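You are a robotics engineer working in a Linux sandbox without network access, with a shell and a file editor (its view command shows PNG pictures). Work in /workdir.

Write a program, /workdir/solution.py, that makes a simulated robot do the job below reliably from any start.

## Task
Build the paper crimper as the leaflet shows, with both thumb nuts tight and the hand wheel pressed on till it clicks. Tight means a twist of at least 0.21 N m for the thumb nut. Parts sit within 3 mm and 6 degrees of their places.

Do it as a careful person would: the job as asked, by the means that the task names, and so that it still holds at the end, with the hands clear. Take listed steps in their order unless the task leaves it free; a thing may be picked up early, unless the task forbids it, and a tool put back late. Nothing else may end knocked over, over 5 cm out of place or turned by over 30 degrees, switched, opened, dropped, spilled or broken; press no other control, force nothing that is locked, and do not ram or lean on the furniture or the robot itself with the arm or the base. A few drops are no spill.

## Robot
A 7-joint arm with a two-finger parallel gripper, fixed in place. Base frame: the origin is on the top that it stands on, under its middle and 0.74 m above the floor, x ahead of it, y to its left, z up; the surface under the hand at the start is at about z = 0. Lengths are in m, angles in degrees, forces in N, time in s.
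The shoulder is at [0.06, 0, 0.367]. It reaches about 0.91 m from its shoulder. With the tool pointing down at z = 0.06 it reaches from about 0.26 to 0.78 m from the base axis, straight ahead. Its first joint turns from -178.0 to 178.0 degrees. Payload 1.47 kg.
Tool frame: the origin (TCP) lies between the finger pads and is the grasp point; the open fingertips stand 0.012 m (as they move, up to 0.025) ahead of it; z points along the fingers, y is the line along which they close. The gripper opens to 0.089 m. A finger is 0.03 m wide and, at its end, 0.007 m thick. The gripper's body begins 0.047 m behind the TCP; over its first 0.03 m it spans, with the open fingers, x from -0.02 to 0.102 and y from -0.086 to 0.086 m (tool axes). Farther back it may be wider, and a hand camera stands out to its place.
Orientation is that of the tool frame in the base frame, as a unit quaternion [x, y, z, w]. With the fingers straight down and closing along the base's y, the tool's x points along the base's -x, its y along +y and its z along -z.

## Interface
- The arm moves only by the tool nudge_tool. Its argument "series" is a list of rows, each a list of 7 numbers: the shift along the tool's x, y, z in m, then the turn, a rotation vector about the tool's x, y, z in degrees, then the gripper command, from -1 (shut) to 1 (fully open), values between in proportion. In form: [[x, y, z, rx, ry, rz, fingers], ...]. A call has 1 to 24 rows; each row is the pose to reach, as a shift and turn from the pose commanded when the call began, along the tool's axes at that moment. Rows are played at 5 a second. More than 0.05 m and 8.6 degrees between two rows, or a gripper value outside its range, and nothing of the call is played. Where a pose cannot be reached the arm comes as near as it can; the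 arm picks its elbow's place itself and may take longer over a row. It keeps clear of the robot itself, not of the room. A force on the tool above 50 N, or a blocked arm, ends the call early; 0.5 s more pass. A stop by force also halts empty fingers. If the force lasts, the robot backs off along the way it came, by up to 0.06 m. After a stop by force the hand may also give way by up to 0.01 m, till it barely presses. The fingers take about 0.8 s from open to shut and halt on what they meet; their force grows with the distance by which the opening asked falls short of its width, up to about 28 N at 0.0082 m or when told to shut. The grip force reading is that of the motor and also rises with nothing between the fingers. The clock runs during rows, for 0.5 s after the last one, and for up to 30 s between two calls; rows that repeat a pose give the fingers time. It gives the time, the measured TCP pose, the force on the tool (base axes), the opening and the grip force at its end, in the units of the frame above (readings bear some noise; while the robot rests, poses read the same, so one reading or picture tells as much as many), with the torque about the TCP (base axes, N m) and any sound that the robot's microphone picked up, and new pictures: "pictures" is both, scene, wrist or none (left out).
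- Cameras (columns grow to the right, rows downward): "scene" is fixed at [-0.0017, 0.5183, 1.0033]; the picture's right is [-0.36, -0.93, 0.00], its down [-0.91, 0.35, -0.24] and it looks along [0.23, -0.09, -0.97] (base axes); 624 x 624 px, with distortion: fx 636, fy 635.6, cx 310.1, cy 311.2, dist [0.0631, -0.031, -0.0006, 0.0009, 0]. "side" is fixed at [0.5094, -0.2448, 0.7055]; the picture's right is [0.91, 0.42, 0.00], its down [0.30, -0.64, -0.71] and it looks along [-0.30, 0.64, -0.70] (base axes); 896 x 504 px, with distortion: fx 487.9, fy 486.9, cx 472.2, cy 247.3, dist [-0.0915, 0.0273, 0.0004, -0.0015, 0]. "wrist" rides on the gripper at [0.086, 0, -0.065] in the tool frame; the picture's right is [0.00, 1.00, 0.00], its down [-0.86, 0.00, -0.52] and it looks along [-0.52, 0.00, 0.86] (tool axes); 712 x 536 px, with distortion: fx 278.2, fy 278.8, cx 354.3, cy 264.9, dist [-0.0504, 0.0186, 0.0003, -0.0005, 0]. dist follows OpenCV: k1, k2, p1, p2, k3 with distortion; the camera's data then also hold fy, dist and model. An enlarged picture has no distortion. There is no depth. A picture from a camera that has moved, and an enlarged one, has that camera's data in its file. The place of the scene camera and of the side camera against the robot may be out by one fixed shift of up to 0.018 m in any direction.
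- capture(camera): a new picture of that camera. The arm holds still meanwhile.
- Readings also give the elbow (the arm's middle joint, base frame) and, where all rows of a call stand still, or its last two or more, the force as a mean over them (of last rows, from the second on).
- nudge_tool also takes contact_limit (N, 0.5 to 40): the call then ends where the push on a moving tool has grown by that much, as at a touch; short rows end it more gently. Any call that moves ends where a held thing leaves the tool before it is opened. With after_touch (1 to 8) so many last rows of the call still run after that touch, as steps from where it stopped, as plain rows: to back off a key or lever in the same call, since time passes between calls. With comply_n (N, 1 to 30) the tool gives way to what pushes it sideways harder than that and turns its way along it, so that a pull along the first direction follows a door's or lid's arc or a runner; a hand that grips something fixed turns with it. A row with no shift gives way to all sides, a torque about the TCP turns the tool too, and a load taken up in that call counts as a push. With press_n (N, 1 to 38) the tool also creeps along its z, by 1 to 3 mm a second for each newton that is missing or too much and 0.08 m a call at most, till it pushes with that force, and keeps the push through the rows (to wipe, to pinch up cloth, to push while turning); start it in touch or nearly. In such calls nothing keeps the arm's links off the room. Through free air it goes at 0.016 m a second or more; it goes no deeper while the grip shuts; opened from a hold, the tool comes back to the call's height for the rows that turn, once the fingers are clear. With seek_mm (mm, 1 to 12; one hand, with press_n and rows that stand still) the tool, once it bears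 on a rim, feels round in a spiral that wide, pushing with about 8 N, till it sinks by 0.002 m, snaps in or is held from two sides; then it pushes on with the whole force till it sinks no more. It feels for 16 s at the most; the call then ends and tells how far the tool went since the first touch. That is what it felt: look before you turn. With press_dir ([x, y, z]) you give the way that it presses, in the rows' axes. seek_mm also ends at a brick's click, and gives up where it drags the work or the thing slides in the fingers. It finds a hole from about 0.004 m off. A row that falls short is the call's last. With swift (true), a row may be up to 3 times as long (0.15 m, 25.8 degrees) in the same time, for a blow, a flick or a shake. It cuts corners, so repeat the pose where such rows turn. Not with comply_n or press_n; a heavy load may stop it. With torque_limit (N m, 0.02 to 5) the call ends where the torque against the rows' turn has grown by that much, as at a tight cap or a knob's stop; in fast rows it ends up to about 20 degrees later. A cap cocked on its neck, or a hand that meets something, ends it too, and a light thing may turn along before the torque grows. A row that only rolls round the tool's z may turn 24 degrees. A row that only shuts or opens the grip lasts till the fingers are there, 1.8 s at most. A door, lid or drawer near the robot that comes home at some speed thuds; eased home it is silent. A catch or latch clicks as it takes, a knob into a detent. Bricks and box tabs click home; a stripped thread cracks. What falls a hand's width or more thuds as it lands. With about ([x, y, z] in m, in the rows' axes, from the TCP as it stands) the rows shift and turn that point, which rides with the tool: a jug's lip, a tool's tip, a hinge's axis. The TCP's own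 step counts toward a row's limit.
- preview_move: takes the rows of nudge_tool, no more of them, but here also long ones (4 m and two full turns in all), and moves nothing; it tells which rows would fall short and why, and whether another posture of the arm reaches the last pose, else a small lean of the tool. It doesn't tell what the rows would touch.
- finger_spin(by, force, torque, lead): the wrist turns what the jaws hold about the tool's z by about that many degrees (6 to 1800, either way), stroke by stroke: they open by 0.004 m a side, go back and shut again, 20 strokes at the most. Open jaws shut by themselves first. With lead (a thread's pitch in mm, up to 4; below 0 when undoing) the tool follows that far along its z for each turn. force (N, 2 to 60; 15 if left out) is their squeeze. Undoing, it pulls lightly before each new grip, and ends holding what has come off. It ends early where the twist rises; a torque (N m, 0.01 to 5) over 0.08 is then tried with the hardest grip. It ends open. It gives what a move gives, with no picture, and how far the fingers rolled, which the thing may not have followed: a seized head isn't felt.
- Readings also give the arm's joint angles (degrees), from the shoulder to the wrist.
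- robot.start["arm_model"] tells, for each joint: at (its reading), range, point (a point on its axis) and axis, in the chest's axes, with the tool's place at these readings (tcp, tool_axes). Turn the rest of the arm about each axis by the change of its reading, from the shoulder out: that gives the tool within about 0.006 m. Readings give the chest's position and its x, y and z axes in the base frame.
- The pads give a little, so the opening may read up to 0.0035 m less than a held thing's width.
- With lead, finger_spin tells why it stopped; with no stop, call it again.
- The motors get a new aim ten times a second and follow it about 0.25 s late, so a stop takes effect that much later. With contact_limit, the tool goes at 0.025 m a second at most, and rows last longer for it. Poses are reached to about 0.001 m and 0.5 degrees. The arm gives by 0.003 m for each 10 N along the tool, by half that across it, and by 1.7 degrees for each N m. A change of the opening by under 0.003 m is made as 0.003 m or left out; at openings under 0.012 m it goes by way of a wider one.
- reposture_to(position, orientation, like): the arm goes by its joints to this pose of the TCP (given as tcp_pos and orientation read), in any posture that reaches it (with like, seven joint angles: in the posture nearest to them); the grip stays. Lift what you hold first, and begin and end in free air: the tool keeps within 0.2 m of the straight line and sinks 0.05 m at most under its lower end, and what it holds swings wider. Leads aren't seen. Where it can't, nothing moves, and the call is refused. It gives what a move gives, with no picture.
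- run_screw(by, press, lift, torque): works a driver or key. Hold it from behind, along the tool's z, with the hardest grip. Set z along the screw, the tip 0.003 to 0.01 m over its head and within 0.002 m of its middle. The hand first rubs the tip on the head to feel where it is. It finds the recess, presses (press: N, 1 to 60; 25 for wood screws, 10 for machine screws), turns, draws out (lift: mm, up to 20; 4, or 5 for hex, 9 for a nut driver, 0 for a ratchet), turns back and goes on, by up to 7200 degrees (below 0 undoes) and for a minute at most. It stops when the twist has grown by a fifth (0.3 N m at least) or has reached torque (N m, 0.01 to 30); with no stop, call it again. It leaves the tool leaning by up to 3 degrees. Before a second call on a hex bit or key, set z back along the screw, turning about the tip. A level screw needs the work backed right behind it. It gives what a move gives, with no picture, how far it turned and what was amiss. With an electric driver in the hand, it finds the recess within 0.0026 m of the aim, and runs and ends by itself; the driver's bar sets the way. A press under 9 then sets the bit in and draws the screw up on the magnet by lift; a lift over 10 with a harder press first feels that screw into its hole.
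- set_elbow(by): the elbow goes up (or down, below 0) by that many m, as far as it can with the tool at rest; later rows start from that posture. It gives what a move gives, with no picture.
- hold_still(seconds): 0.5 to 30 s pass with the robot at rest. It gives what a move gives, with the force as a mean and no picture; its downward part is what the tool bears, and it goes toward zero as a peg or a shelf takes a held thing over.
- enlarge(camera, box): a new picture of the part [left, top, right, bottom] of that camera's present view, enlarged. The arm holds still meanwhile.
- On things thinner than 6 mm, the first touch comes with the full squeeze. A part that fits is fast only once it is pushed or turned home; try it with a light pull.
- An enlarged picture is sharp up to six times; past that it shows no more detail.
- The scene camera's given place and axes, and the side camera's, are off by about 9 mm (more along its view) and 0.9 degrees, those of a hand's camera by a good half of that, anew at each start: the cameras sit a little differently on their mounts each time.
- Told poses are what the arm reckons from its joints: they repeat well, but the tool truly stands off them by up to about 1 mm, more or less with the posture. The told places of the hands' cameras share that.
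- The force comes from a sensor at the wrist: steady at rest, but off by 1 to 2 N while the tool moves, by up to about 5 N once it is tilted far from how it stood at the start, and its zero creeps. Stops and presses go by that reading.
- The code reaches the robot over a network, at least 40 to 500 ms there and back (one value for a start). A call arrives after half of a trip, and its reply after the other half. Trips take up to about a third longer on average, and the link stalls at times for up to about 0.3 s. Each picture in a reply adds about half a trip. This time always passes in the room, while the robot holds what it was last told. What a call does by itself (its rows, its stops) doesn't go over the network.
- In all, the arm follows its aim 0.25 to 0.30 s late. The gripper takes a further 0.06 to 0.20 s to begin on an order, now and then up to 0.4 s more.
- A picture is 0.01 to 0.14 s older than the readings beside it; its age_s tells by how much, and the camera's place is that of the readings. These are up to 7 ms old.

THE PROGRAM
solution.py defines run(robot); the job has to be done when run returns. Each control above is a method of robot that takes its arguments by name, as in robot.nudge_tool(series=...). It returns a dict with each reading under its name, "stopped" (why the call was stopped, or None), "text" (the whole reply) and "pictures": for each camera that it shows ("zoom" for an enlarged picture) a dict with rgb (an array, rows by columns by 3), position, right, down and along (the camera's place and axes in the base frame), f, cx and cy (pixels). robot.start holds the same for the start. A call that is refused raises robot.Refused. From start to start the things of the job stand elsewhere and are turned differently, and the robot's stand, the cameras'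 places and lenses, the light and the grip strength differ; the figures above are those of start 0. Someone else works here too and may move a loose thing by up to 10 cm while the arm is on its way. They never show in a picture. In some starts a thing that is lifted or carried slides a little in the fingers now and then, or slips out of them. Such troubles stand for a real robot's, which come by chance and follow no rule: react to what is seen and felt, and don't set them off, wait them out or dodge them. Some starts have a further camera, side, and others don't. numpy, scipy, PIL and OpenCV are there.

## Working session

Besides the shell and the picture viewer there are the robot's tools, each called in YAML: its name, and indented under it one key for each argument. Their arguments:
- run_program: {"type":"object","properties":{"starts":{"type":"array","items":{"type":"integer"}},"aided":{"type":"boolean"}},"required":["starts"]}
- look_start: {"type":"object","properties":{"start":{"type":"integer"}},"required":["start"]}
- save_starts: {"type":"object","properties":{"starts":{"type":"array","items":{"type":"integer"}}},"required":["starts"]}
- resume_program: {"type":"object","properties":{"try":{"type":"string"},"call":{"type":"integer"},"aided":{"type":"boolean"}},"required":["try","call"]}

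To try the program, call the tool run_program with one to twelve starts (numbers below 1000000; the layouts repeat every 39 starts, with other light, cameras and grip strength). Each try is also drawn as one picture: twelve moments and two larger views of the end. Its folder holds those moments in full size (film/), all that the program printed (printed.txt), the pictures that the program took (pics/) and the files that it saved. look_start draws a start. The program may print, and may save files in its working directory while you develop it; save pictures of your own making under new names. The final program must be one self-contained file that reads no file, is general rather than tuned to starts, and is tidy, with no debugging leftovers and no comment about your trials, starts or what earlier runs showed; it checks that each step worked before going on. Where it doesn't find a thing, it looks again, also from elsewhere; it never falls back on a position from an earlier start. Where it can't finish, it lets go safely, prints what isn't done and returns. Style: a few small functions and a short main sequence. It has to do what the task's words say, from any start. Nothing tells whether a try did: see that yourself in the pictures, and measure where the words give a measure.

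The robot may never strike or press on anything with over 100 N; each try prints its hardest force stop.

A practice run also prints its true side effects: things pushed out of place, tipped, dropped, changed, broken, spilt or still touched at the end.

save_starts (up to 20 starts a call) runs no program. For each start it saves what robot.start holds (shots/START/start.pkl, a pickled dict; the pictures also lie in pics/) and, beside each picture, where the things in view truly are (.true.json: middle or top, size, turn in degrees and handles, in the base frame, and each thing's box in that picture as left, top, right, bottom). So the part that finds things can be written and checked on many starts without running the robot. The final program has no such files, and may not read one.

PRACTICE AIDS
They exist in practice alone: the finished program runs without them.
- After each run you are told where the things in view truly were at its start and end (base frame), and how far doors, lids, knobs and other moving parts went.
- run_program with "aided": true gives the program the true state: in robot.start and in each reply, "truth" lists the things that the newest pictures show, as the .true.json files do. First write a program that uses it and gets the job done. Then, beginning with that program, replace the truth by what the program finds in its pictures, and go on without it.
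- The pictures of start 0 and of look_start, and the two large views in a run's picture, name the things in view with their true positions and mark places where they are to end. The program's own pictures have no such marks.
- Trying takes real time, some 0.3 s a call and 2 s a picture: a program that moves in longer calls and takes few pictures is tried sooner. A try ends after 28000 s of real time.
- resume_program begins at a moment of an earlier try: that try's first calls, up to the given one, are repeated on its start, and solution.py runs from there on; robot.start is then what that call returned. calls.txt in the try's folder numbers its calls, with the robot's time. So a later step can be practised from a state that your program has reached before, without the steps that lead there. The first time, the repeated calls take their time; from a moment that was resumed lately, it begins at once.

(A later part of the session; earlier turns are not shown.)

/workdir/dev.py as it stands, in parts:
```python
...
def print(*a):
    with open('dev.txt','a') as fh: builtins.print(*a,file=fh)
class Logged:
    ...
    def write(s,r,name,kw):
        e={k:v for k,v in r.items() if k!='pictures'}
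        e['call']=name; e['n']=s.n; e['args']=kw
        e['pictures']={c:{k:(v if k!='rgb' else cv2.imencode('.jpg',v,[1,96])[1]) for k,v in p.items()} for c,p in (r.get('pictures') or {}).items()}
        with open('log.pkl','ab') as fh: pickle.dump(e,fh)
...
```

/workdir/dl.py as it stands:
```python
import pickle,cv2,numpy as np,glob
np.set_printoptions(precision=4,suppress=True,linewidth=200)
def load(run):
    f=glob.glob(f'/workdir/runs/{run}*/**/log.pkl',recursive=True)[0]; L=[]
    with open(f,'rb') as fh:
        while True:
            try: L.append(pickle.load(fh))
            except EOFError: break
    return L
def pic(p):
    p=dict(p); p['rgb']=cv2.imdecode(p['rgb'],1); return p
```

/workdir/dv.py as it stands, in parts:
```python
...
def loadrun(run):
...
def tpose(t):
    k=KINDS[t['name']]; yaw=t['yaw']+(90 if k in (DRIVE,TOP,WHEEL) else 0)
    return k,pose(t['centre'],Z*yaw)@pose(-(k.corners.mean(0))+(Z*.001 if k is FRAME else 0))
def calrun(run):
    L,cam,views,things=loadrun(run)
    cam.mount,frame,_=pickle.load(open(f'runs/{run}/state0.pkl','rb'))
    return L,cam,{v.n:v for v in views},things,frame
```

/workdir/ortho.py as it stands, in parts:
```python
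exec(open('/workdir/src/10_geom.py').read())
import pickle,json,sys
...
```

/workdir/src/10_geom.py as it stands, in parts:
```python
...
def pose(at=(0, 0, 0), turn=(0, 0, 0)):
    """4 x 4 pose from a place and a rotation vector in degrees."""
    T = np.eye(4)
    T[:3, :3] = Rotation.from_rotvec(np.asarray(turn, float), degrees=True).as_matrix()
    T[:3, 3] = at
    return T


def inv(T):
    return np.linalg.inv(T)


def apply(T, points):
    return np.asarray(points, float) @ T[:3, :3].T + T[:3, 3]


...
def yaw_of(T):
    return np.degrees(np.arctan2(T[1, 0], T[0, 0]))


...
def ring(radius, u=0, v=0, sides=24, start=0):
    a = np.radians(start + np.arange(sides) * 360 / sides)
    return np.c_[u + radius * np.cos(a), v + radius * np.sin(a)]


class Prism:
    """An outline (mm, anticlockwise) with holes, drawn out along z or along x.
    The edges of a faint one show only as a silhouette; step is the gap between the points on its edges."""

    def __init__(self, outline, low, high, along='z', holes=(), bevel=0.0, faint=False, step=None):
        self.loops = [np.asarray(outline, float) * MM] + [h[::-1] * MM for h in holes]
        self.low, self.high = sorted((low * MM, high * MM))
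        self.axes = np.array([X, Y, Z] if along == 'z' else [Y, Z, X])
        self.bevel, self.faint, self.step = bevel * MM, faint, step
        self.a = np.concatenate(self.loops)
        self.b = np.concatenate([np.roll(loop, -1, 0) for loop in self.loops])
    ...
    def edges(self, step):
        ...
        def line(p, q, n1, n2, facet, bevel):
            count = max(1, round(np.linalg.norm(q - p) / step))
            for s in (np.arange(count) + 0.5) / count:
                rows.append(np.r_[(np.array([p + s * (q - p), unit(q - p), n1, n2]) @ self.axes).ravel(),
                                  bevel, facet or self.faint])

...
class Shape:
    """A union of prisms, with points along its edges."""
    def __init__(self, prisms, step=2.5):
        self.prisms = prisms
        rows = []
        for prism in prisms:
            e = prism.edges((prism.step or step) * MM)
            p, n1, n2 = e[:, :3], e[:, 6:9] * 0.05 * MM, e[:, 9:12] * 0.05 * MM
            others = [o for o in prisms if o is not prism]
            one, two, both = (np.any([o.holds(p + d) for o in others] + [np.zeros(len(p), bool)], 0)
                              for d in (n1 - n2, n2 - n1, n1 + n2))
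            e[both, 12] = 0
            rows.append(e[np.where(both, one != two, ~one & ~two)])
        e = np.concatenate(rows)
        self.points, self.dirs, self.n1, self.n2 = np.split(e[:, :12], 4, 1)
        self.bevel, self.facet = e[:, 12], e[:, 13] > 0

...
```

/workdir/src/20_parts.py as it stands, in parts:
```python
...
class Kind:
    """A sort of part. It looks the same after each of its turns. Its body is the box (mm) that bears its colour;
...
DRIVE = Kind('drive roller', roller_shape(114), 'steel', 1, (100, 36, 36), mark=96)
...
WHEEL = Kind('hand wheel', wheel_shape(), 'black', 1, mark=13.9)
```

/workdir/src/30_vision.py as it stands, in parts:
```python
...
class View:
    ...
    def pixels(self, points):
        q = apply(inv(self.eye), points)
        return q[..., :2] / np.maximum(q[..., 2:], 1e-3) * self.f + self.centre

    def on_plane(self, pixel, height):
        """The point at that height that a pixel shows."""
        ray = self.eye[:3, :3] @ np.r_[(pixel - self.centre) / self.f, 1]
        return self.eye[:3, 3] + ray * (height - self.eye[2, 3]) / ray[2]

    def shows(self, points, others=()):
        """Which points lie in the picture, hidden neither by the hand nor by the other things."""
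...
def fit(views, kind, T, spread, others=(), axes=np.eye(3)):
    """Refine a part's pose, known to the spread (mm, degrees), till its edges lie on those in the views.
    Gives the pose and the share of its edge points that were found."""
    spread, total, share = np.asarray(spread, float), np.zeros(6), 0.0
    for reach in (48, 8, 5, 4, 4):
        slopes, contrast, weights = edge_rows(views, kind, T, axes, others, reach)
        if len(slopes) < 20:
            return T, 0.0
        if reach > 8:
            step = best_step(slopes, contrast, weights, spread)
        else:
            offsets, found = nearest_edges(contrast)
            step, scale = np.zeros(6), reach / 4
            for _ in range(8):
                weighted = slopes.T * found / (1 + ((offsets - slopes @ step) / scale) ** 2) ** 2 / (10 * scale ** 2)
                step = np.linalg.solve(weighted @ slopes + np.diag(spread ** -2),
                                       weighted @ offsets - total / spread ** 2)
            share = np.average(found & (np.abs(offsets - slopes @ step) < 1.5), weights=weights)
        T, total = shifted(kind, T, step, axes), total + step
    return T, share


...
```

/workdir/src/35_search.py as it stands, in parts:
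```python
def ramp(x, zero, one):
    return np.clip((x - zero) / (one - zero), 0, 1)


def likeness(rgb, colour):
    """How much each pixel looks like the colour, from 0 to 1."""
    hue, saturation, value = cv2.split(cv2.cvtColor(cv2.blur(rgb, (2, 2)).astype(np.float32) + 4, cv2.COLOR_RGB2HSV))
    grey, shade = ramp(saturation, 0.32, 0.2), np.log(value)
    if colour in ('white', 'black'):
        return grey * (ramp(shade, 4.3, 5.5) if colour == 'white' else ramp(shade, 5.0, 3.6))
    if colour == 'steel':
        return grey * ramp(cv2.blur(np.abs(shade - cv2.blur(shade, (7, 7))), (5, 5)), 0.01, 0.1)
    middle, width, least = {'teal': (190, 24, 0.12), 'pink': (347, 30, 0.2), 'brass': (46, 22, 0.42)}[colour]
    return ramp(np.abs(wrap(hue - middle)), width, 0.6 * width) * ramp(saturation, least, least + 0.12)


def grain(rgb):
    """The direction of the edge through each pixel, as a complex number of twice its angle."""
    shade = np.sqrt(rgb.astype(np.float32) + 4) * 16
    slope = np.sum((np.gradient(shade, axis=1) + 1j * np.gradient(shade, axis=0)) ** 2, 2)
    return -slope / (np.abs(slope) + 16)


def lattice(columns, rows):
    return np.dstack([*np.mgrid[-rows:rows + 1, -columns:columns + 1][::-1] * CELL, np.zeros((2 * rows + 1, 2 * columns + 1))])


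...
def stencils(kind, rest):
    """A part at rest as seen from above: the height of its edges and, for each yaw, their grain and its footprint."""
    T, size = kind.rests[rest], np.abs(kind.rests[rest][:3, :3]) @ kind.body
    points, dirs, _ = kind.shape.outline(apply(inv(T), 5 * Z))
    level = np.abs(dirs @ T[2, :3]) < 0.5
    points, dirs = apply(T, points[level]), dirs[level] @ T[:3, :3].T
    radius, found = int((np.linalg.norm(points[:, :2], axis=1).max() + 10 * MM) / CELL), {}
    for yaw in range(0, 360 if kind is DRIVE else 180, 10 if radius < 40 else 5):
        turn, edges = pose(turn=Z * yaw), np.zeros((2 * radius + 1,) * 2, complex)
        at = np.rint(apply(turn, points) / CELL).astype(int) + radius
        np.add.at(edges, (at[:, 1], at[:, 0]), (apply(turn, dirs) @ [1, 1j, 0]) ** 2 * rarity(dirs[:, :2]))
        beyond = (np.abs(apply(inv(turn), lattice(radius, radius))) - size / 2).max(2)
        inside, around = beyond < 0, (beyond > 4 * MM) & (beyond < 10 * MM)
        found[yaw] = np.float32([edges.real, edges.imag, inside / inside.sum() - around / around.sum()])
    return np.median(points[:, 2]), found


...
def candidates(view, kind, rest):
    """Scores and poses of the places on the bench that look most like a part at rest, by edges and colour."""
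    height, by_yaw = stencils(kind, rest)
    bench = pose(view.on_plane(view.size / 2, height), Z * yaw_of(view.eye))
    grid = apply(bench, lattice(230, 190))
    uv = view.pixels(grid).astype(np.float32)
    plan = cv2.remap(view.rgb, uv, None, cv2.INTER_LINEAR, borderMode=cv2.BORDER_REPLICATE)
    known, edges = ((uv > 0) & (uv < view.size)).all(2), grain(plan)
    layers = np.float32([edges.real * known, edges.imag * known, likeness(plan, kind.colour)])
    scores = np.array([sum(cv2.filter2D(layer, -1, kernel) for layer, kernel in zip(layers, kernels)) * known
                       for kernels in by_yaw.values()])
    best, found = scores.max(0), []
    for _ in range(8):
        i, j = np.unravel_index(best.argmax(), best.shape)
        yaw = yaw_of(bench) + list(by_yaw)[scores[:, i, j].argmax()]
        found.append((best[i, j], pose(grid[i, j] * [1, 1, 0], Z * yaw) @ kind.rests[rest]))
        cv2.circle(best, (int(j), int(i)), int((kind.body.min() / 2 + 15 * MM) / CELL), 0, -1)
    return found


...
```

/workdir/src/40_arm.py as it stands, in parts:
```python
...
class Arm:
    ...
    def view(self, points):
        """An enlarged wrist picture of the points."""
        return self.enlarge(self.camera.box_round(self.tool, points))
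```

View /tmp/m.jpg

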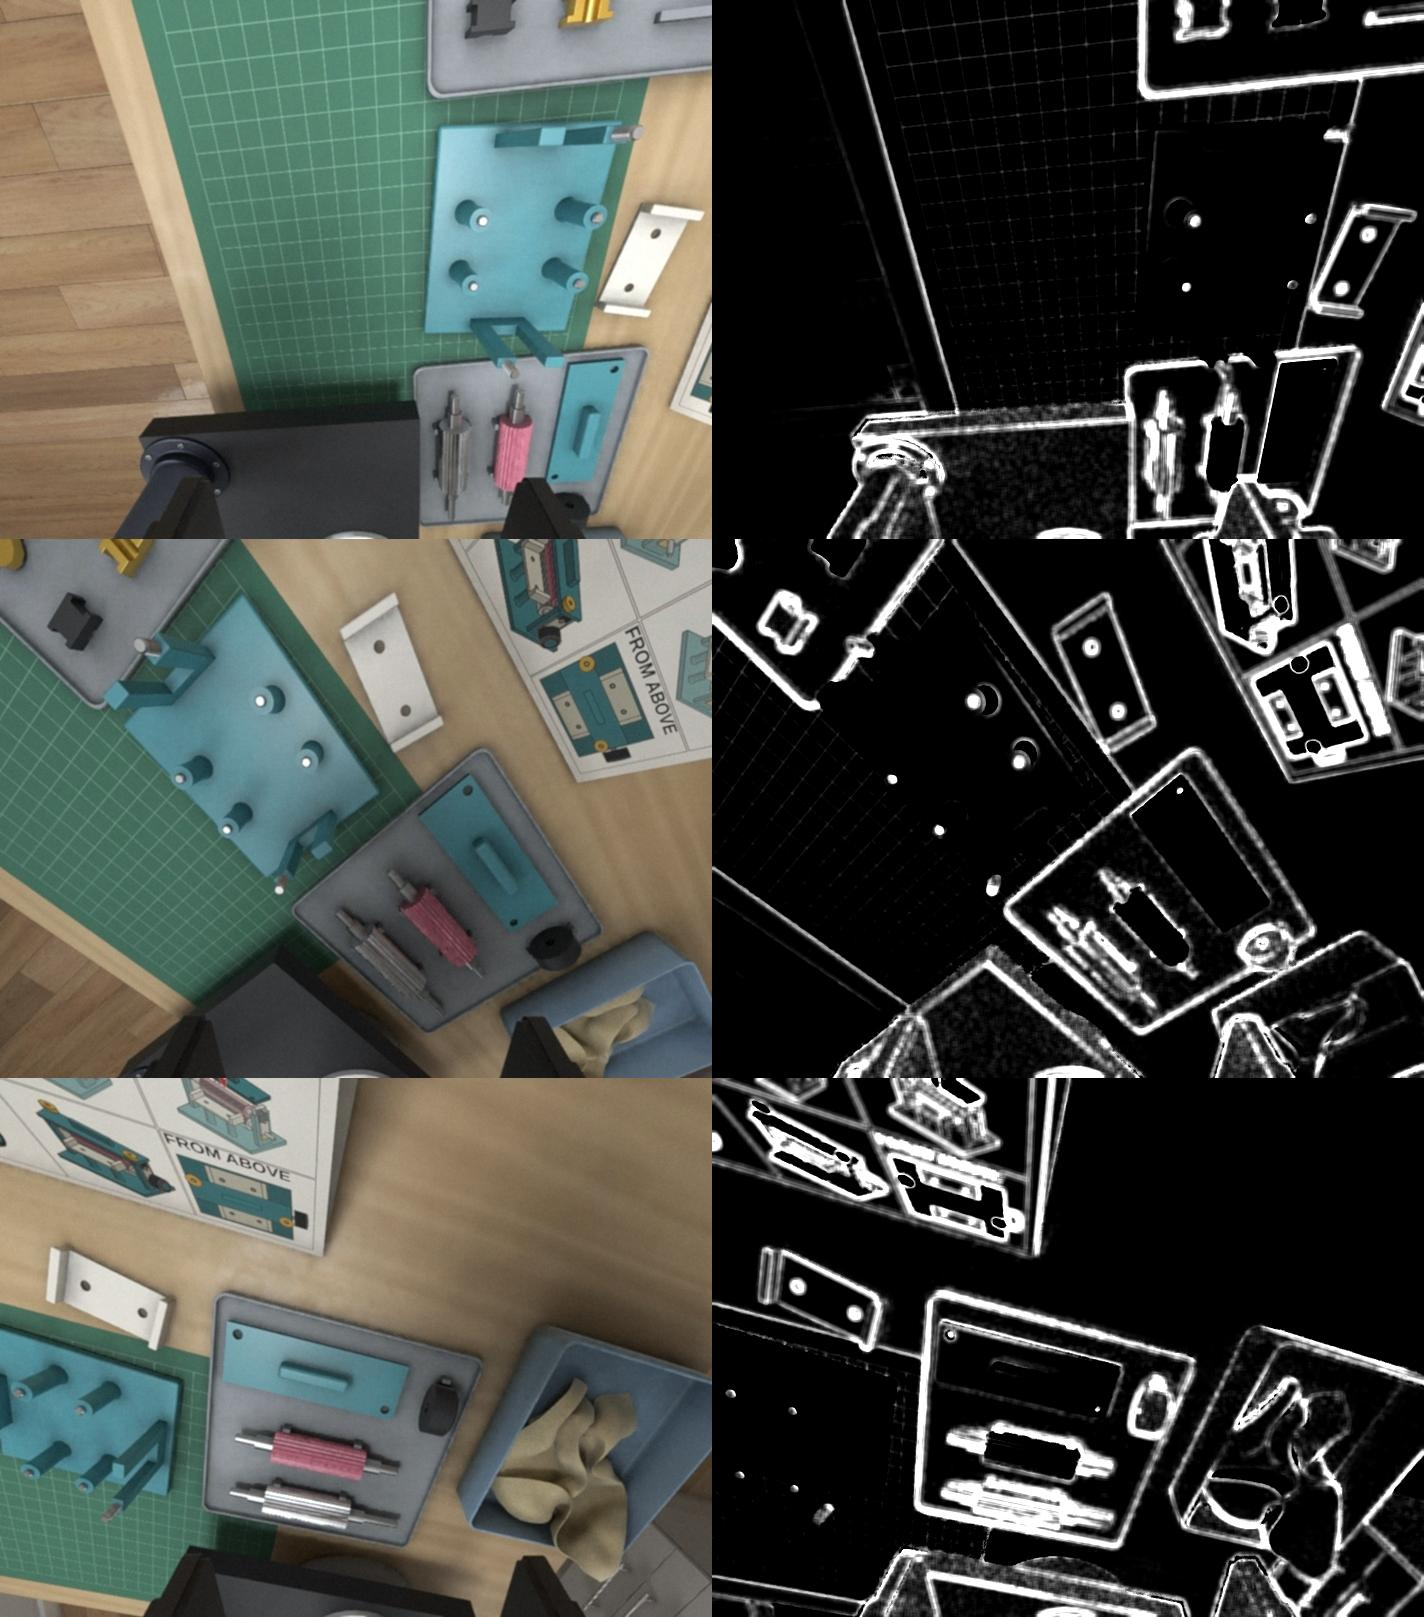

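```bash
cd /workdir; cat > t_b.py <<'E'
exec(open('dv.py').read())
import os
def plans():
    out=[]
    for run in [f'014_start{s}' for s in (40,41,44,47,48,49,53,54,70,72,73,77)]+[f'017_start{s}' for s in (40,44,53,70)]:
        L,cam,views,things=loadrun(run)
        t=[tpose(t)[1] for t in things if t['name']==DRIVE.name][0]
        for v in views[:10]:
            if run<'015': v.rgb=v.rgb[:470]; v.size=np.array([v.size[0],470])
            bench=pose(v.on_plane(v.size/2,0.021),Z*yaw_of(v.eye)); grid=apply(bench,lattice(230,190)); uv=v.pixels(grid).astype(np.float32)
            plan=cv2.remap(v.rgb,uv,None,cv2.INTER_LINEAR,borderMode=cv2.BORDER_REPLICATE); known=((uv>0)&(uv<v.size)).all(2)
            out.append((run,v.n,plan,known,bench,t,v.shows(apply(t,DRIVE.corners)).mean()))
    return out
if not os.path.exists('/tmp/plans.pkl'): pickle.dump(plans(),open('/tmp/plans.pkl','wb'))
P=pickle.load(open('/tmp/plans.pkl','rb'))
_,by=stencils(DRIVE,0); yaws=[y for y in by if y<180]
r=by[0].shape[1]//2; lat=lattice(230,190)
res={}
for run,n,plan,known,bench,t,vis in P[int(sys.argv[1])::2]:
    g=grain(plan)*known; gr,gi=np.float32(g.real),np.float32(g.imag); st=likeness(plan,'steel')
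    hue,sat,val=cv2.split(cv2.cvtColor(cv2.blur(plan,(2,2)).astype(np.float32)+4,cv2.COLOR_RGB2HSV)); grey=ramp(sat,0.32,0.2)
    F=[]
    for y in yaws:
        k=by[y]; k2=by[y+180]; c=np.exp(2j*np.radians(y)); al=(gr*c.real+gi*c.imag).astype(np.float32)
        e=cv2.filter2D(gr,-1,(k[0]+k2[0])/2)+cv2.filter2D(gi,-1,(k[1]+k2[1])/2)
        F.append([e,cv2.filter2D(st,-1,k[2]),cv2.filter2D(al,-1,k[2]),cv2.filter2D(al*grey,-1,np.maximum(k[2],0)),cv2.filter2D(al*grey,-1,np.minimum(k[2],0))])
    F=np.float32(F)*known
    d=np.linalg.norm((apply(bench,lat)-t[:3,3])[...,:2],axis=2)
    for name,w in dict(old=(1,1,0,0,0),a=(1,1,1,0,0),b=(1,.5,0,1,1),c=(1,0,0,1,1),d=(1,.5,0,1,.5),e=(1,1,0,1,1),f=(2,.5,0,1,1),g=(0,.5,0,1,1)).items():
        b=np.tensordot(F,np.float32(w),(1,0)).max(0); near=np.where(d<0.035,b,0)
        res.setdefault(name,[]).append((run,vis,near.max(),b[d>0.06].max(),d.flat[near.argmax()]))
pickle.dump(res,open(f'/tmp/res{sys.argv[1]}.pkl','wb'))
E
cat > t_b2.py <<'E'
import pickle,numpy as np
A,B=[pickle.load(open(f'/tmp/res{i}.pkl','rb')) for i in (0,1)]
for k in A:
    R=A[k]+B[k]; runs=sorted({r[0] for r in R})
    m=[max(r[2] for r in R if r[0]==u)/max(r[3] for r in R if r[0]==u) for u in runs]
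    v=[r for r in R if r[1]>0.8]
    print(k,np.sort(m).round(2)[:8],'in-view first',np.mean([r[2]>r[3] for r in v]).round(2),'score',np.percentile([r[2] for r in v],[0,10,50]).round(2),'d',np.percentile([r[4]*1000 for r in v],[50,90]).round())
E
python3 -c "
import sys; sys.argv=['',0]; exec(open('t_b.py').read().split('P=pickle')[0])"; (python3 t_b.py 0 & python3 t_b.py 1; wait); python3 t_b2.py
```

```text
old [0.75 0.8  0.91 0.92 0.93 0.96 1.   1.  ] in-view first 0.69 score [0.45 0.54 0.69] d [17. 25.]
a [0.86 0.87 0.9  0.91 0.92 0.95 0.98 0.99] in-view first 0.62 score [0.67 0.83 1.04] d [18. 22.]
b [0.93 0.93 0.94 0.96 0.99 1.02 1.03 1.03] in-view first 0.69 score [0.58 0.69 0.88] d [18. 24.]
c [0.87 0.89 0.9  0.9  0.9  0.94 0.94 0.96] in-view first 0.72 score [0.5  0.57 0.68] d [17. 24.]
d [1.   1.07 1.12 1.14 1.16 1.17 1.18 1.18] in-view first 0.97 score [0.67 0.79 1.01] d [16. 22.]
e [0.93 0.94 0.94 0.95 0.97 1.06 1.06 1.06] in-view first 0.69 score [0.67 0.83 1.07] d [18. 23.]
f [0.94 0.98 0.99 1.   1.01 1.02 1.04 1.05] in-view first 0.86 score [0.79 0.96 1.21] d [17. 24.]
g [0.84 0.85 0.86 0.88 0.9  0.9  0.95 0.95] in-view first 0.31 score [0.43 0.5  0.63] d [19. 24.]
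```

```bash
cd /workdir; python3 - <<'E'
s=open('t_b.py').read()
s=s.replace("F.append([e,cv2.filter2D(st,-1,k[2]),cv2.filter2D(al,-1,k[2]),cv2.filter2D(al*grey,-1,np.maximum(k[2],0)),cv2.filter2D(al*grey,-1,np.minimum(k[2],0))])",
"F.append([e,cv2.filter2D(st,-1,k[2]),cv2.filter2D(al,-1,np.maximum(k[2],0)),cv2.filter2D(al,-1,np.minimum(k[2],0)),cv2.filter2D(grey,-1,np.maximum(k[2],0)),cv2.filter2D(al*grey,-1,np.maximum(k[2],0)),cv2.filter2D(st,-1,np.maximum(k[2],0))])")
s=s.replace("dict(old=(1,1,0,0,0),a=(1,1,1,0,0),b=(1,.5,0,1,1),c=(1,0,0,1,1),d=(1,.5,0,1,.5),e=(1,1,0,1,1),f=(2,.5,0,1,1),g=(0,.5,0,1,1))",
"dict(a=(1,1,1,0,0,0,0),b=(1,1,1,.5,0,0,0),c=(1,1,.5,0,0,0,0),d=(1,.5,0,0,0,1,0),e=(1,1,0,0,0,1,0),f=(1,0,1,.5,0,0,1),g=(1,0,1,.5,.5,0,0),h=(1,1,0,0,0,.5,0),i=(1,1,2,0,0,0,0))")
open('t_b.py','w').write(s)
E
(python3 t_b.py 0 & python3 t_b.py 1; wait); python3 t_b2.py
```

```text
a [1.   1.03 1.07 1.08 1.13 1.16 1.16 1.16] in-view first 0.97 score [0.89 1.05 1.36] d [18. 24.]
b [0.93 0.97 0.97 0.99 1.05 1.07 1.08 1.1 ] in-view first 0.9 score [0.76 0.95 1.21] d [18. 22.]
c [0.96 0.98 1.04 1.06 1.14 1.14 1.14 1.16] in-view first 0.9 score [0.67 0.8  1.02] d [18. 24.]
d [1.09 1.17 1.18 1.19 1.21 1.23 1.24 1.24] in-view first 1.0 score [0.78 0.91 1.15] d [16. 25.]
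e [1.07 1.08 1.13 1.19 1.19 1.19 1.2  1.2 ] in-view first 0.97 score [0.89 1.05 1.36] d [18. 24.]
f [1.01 1.09 1.1  1.13 1.22 1.22 1.22 1.24] in-view first 0.97 score [1.04 1.24 1.72] d [18. 27.]
g [0.99 1.07 1.08 1.09 1.1  1.11 1.11 1.11] in-view first 0.97 score [1.09 1.19 1.33] d [16. 27.]
h [1.05 1.05 1.06 1.08 1.14 1.15 1.16 1.16] in-view first 0.93 score [0.67 0.79 1.02] d [18. 24.]
i [1.06 1.07 1.1  1.1  1.1  1.11 1.11 1.12] in-view first 0.97 score [1.33 1.58 2.05] d [19. 27.]
```

```bash
cd /workdir; python3 - <<'E'
s=open('src/30_vision.py').read()
s=s.replace("""            share = np.average(found & (np.abs(offsets - slopes @ step) < 1.5), weights=weights)""","""            tolerance = np.clip(0.35 * np.linalg.norm(slopes[:, :3], axis=1), 1.5, 2.5)
            share = np.average(found & (np.abs(offsets - slopes @ step) < tolerance), weights=weights)""")
open('src/30_vision.py','w').write(s)
s=open('src/10_geom.py').read()
s=s.replace("The edges of a faint one show only as a silhouette; step is the gap between the points on its edges.","A faint one hides what is behind it but shows no edges; step is the gap between the points on its edges.")
s=s.replace("bevel, facet or self.faint])","bevel, facet])")
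s=s.replace("""        for prism in prisms:
            e = prism.edges""","""        for prism in (prism for prism in prisms if not prism.faint):
            e = prism.edges""")
s=s.replace("others = [o for o in prisms if o is not prism]","others = [o for o in prisms if o is not prism and not o.faint]")
open('src/10_geom.py','w').write(s)
s=open('src/35_search.py').read()
s=s.replace("""        return grey * ramp(cv2.blur""","""        return 0.5 * grey * ramp(cv2.blur""")
s=s.replace("""    if colour in ('white', 'black'):
        return grey * (ramp(shade, 4.3, 5.5) if colour == 'white' else ramp(shade, 5.0, 3.6))
""","""    if colour in ('white', 'black', 'grey'):
        return grey * {'white': ramp(shade, 4.3, 5.5), 'black': ramp(shade, 5.0, 3.6), 'grey': 1}[colour]
""")
s=s.replace("range(0, 360 if kind is DRIVE else 180, 10","range(0, 180, 10")
s=s.replace("""        found[yaw] = np.float32([edges.real, edges.imag, inside / inside.sum() - around / around.sum()])
""","""        flutes = inside / inside.sum() * np.exp(2j * np.radians(yaw))
        found[yaw] = np.float32([edges.real, edges.imag, inside / inside.sum() - around / around.sum()]
                                + [flutes.real, flutes.imag] * (kind is DRIVE))
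""")
s=s.replace("""    known, edges = ((uv > 0) & (uv < view.size)).all(2), grain(plan)
    layers = np.float32([edges.real * known, edges.imag * known, likeness(plan, kind.colour)])""","""    known = ((uv > 0) & (uv < view.size)).all(2)
    edges = grain(plan) * known
    flutes = edges * likeness(plan, 'grey')
    layers = np.float32([edges.real, edges.imag, likeness(plan, kind.colour), flutes.real, flutes.imag])""")
s=s.replace("for each yaw, their grain and its footprint.","for each yaw, their grain, its footprint\n    and the grain of its flutes.")
open('src/35_search.py','w').write(s)
E
cat > t_w.py <<'E'
exec(open('dv.py').read())
D=[]
for s,ns in ((40,(856,859,862)),(44,(445,448,451)),(70,(453,456,472))):
    L,cam,V,things,frame=calrun(f'017_start{s}')
    t=[t for t in things if t['name']==WHEEL.name][0]
    T=pose(t['centre'],Z*(t['yaw']+90))
    for n in ns: D.append((V[n],T))
def ev(p,show=False):
    R,x0,x1,rd,xd,rb,st=p
    k=Kind('hand wheel',Shape([Prism(ring(R,sides=16,start=st),x0,x1,'x',holes=[ring(rb)]),Prism(ring(21),x1-1,xd-.3,'x',faint=True),Prism(ring(rd),xd-.2,xd,'x')],step=1),'black',1)
    out=[]
    for v,T in D:
        T2,s=fit([v],k,T,[2,2,1,.3,.3,1]); out.append(np.r_[(inv(T)@T2)[:3,3]*1000,s])
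    if show: print(np.round(out,2))
    return np.mean(np.array(out)[:,3])
p=np.array([25,-13,9,14,13.2,5.55,0]); best=ev(p,True); print(best)
for rep in range(2):
  for i,d in ((6,11.25),(2,.7),(4,.6),(0,.25),(3,.2),(2,.3),(4,.3)):
    for sg in (1,-1):
        while True:
            q=p.copy(); q[i]+=sg*d; s=ev(q)
            if s>best+0.003: p,best=q,s; print(p,best,flush=True)
            else: break
ev(p,True)
E
timeout 560 python3 t_w.py; grep -A41 '== crimper frame' tab.txt | cut -c1-50 | tr '\n' ' ' | sed 's/, 0.065\], /,/g; s/[][()]//g; s/{[^ ]* //g' | cut -c1-1400
```

```text
[[ 0.23  2.25 -1.    0.84]
 [-0.33  2.26 -0.41  0.86]
 [-0.31  2.21  0.02  0.94]
 [-2.27 -0.3   0.12  0.84]
 [-1.64 -0.43 -0.06  0.9 ]
 [-0.84 -0.1   0.86  0.91]
 [-0.39  3.7   0.4   0.9 ]
 [-0.08  1.4   0.51  0.88]
 [-0.03  1.32  0.46  0.85]]
0.8807310727778113
[ 25.   -13.     9.7   14.    13.2    5.55   0.  ] 0.8865715462874785
[ 25.   -13.     9.7   14.2   13.2    5.55   0.  ] 0.9025113037818817
[ 25.   -13.     9.4   14.2   13.2    5.55   0.  ] 0.9132305012644911
[ 25.   -13.     9.4   14.2   12.9    5.55   0.  ] 0.9436273647932006
[[ 0.35  2.28 -0.83  0.97]
 [-0.19  2.28 -0.25  0.97]
 [-0.23  2.22  0.03  0.91]
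 [-2.09 -0.32  0.29  0.96]
 [-1.39 -0.41  0.21  0.95]
 [-0.72 -0.11  0.78  0.96]
 [-0.26  3.76  0.19  0.9 ]
 [ 0.17  1.39  0.76  0.93]
 [ 0.23  1.31  0.71  0.94]]
== crimper frame 0 0.242, 0.335,-94.0, 0 0.1 1 0.234, 0.351,-93.0, 0 0.1 2 0.245, 0.334,-94.0, 0 0.1 3 0.241, 0.29,-87.0, 0 0.15 4 0.249, 0.335,-91.0, 0 0.1 5 0.229, 0.249,-94.0, 0 0.1 6 0.248, 0.237,-91.0, 0 0.1 7 0.249, 0.33,-90.0, 0 0.15 8 0.398, 0.079,-129.0, 0 0. 9 0.239, 0.348,-96.0, 0 0.1 10 0.243, 0.344,-83.0, 0 0. 11 0.234, 0.288,-95.0, 0 0. 12 0.242, 0.334,-90.0, 0 0. 13 0.245, 0.345,-90.0, 0 0. 14 0.263, 0.241,-90.0, 0 0. 15 0.25, 0.336,-85.0, 0 0.1 16 0.262, 0.241,-83.0, 0 0. 17 0.23, 0.3,-87.0, 0 0.15, 18 0.255, 0.244,-85.0, 0 0. 19 0.24, 0.352,-88.0, 0 0.1 20 0.265, 0.247,-87.0, 0 0. 21 0.253, 0.296,-84.0, 0 0. 22 0.237, 0.347,-93.0, 0 0. 23 0.24, 0.35,-92.0, 0 0.15 24 0.247, 0.351,-90.0, 0 0. 25 0.258, 0.296,-86.0, 0 0. 26 0.245, 0.345,-90.0, 0 0. 27 0.232, 0.335,-91.0, 0 0. 28 0.264, 0.246,-84.0, 0 0. 29 0.247, 0.344,-85.0, 0 0. 30 0.234, 0.342,-88.0, 0 0. 31 0.407, 0.089,-138.0, 0 0 32 0.235, 0.247,-89.0, 0 0. 33 0.233, 0.245,-85.0, 0 0. 34 0.25, 0.338,-86.0, 0 0.1 35 0.226, 0.303,-89.0, 0 0. 36 0.246, 0.295,-92.0, 0 0. 37 0.25, 0.282,-89.0, 0 0.1 38 0.231, 0.344,-98.0, 0 0. 39 0.242, 0.335,-94.0, 0 0. == crimper leaflet 
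```

```bash
cd /workdir; python3 - <<'E'
from dl import *
for run in ('017_start40','016_start47'):
    L=load(run)
    i=[k for k,e in enumerate(L) if 'left' in (e.get('stopped') or '') or (e.get('opening',1)<0.002)][0]
    for e in L[i-4:i+2]:
        if 'tcp_pos' in e: print(run,e['n'],e['call'],e['clock'],e['tcp_pos'],e['opening'],e.get('stopped'),e.get('heard'))
E
sed -n '/STEP 0/,/STEP 1/p' runs/017_start40/dev.txt | cut -c1-120 | sed -n '1,40p'; grep -h ' end \|STEP' runs/017_start{40,44,70}/dev.txt | awk '/STEP/{printf "\n%s %s: ",$3,$5;next}{gsub(/\[ +/,"["); printf "%s %s %s; ",$3,$4,$5}' | cut -c1-200
```

```text
017_start40 55 nudge_tool 94.7 [0.2053, 0.6301, 0.0351] 0.0325 None None
017_start40 57 nudge_tool 97.1 [0.2053, 0.63, 0.0351] 0.0189 None None
017_start40 58 nudge_tool 98.6 [0.2056, 0.6301, 0.0952] 0.0189 None None
017_start40 59 nudge_tool 100.2 [0.2044, 0.6287, 0.2182] 0.0 stopped in row 5: the held thing left the tool; the commanded pose is now the measured one thud
017_start40 60 nudge_tool 102.1 [0.2045, 0.6291, 0.2179] 0.0099 None None
016_start47 166 nudge_tool 287.4 [0.5556, 0.1661, 0.0347] 0.0335 None None
016_start47 168 nudge_tool 289.6 [0.5555, 0.1661, 0.0347] 0.0187 None None
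016_start47 169 nudge_tool 291.0 [0.5549, 0.1659, 0.0948] 0.0187 None None
016_start47 170 nudge_tool 292.2 [0.5545, 0.1662, 0.1919] 0.0 stopped in row 4: the held thing left the tool; the commanded pose is now the measured one None
== STEP 0 brass saddle after call 46 t=73.7
   [50] f saddle 0.95 by [-0.6  0.8 -0.3  0.2  0.   0. ] at [200.2 631.8   2.7] 90.1
   [50] f saddle 0.95 by [-0.   0.1 -0.1  0.   0.  -0. ] at [200.2 631.8   2.6] 90.1
   [53] f saddle 0.74 by [-0.9 -1.7  0.1 -0.   0.  -0.2] at [199.2 630.1   2.7] -90.1
   [53] f saddle 0.74 by [ 0. -0.  0. -0.  0.  0.] at [199.2 630.1   2.7] -90.1
   [56] f saddle 0.76 by [-0.7  0.2  0.5 -0.1  0.   0. ] at [198.5 630.3   3.2] -90.0
   [56] f saddle 0.59 by [ 0.9 -0.1  0.4 -0.  -0.  -0.1] at [199.4 630.3   3.6] -90.1
   [59] nudge_tool STOP stopped in row 5: the held thing left the tool; the commanded pose is now the measured one [-0.5
   [59] NOTE heard: thud
MISHAP it slipped out of the fingers
   [66] f saddle 0.96 by [ 0.1  0.2 -1.2  0.1 -0.  -0.1] at [270.2 511.2   1.8] 90.0
   [66] f saddle 0.96 by [-0.1  0.1 -0.3  0.  -0.   0. ] at [270.1 511.3   1.5] 90.0
   [69] f saddle 0.74 by [-1.  -1.1  0.7 -0.   0.  -0.1] at [269.1 510.2   2.2] -90.1
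   [69] f saddle 0.74 by [ 0.1  0.   0.1 -0.   0.  -0. ] at [269.2 510.2   2.4] -90.1
   [72] f saddle 0.68 by [-0.3  0.2  0.6 -0.1  0.   0.1] at [268.8 510.4   3. ] -90.0
   [72] f saddle 0.59 by [ 0.5 -0.1  0.4  0.  -0.  -0.3] at [269.3 510.3   3.4] -90.3
   [78] f frame 0.82 by [-0.   0.3  0.1  0.  -0.   0.1] at [234.6 351.2  -0.9] -93.3
   [79] f saddle 0.78 by [ 0.3 -0.3 -0.8 -0.2  0.3  0.2] at [229.5 271.7 190.2] -93.4
   [79] f saddle 0.77 by [ 0.5 -0.2 -0.9 -0.2  0.4  0.1] at [229.7 271.6 190.4] -93.3
   [82] f saddle 0.93 by [ 0.1 -0.1 -0.1 -0.1  0.   0.1] at [229.4 271.2 119.4] -93.5
   [82] f saddle 0.93 by [ 0.2 -0.1 -0.2 -0.1  0.   0.1] at [229.5 271.2 119.5] -93.5
   [82] f frame 0.73 by [-0.6 -0.1  0.   0.  -0.  -0.2] at [233.9 351.1  -0.9] -93.5
   [83] entry [ 0.03 -0.28 74.87] [-0.27  0.25  0.42] [0.3, -0.3, -0.1] 0.0189
   [86] nudge_tool STOP stopped in row 7: the fo [0.5, -0.8, 1.1] [0.12, 0.07, 0.02]
   [86] end [0.01 0.31 1.14] [-0.03 -0.09 -0.04] [0.5, -0.8, 1.1] 0.0189
   [90] f frame 0.84 by [ 0.5  0.1  0.1 -0.  -0.   0.1] at [234.4 351.2  -0.8] -93.4
   [90] f saddle 0.94 by [-0.3 -0.3 -0.4 -0.   0.4  0.1] at [229.4 270.9  34.7] -93.2
RESULT brass saddle [ 0.37 -0.33 -0.38] [-0.39 -0.05  0.12] 0.94
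== STEP 1 brass saddle after call 90 t=150.3

0 saddle: [0.01 0.31 1.14]; 
1 saddle: [-0.08 0.23 0.53]; 
2 roller: [-0.42 0.32 -0.51]; 
3 spacer: [-0.55 0.52 1.34]; 
4 spacer: [0.09 0.07 0.87]; 
5 roller: [-0.1 -0.3 -0.04]; 
6 keeper: [-0.21 0.31 18.4; [0.42 0.77 19.1; [-0.06 -0.45 0.2; 
7 keeper: [0.66 -0.6 16.97]; [0.47 -0.81 17.07]; [0.18 -0.89 0.17]; 
8 table: [-0.26 0.69 0.63]; 
9 table: [0.31 0.19 1.54]; [0.1 -0.55 1.34]; 
10 bridge: [-0.94 -0.1 0.04]; 
11 nut: [-0.24 -0.44 8.73]; 
12 nut: [0.34 -0.56 7.96]; 
13 wheel: [19.3 -0.28 0.39]; [18.43 0.76 0.48]; [19.41 -0.53 0.22]; [19.53 -0.02 -0.51]; [13.78 -0.07 0.86]; 
0 saddle: [-0.52 0.66 0.62]; 
1 saddle: [0.49 -0.12 0.07]; 
2 roller: [0.37 -0.25 -0.23]; 
3 spacer: [-0.61 0.77 54.57]; [-0.1 0.45 1.07]; 
4 spacer: [-0.18 0.41 0.4; 
5 roller: [-0.03 0.05 -0.29]; 
6 keeper: [-0.62 0.42 17.29]; [-0.3 0.52 17.4; [-0.35 -0.6 0.29]; 
7 keeper: [0.2 -0.15 16.93]; [-0.31 -0.57 -0.08]; 
8 table: [0.36 0.44 0.5; 
9 table: [-0.08 -0.16 0.25]; 
10 bridge: [-0.39 0.23 0.; 
11 nut: [0.18 -0.17 8.46]; 
12 nut: [0.31 -0.64 7.74]; 
13 wheel: [15.89 0.24 0.26]; out of reach,; 
0 saddle: [-0.5 0.76 1.18]; 
1 saddle: [0.28 -0.11 0.42]; 
2 roller: [-0.12 0.33 0.28]; 
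3 spacer: [-0.11 0.17 1.27]; 
4 spacer: [0.01 -0.32 0.8; 
5 roller: [0.02 -0.05 -0.6; 
6 keeper: [-0.11 0.27 17.41]; [-0.23 0.54 18.21]; [0.01 -0.88 0.21]; 
7 keeper: [0.13 -0.49 16.82]; [-0.05 -1.14 17.52]; [-0.04 0.39 17.53]; [-0.34 0.09 0.43]; 
8 table: [-0.04 -0.34 0.95]; 
9 table: [0.58 0.3 0.12]; 
10 bridge: [-0.98 -0.01 0.73]; 
11 nut: [-0.19 -0.06 8.94]; 
12 nut: [0.28 0.13 8.14]; 
13 wheel: 
```

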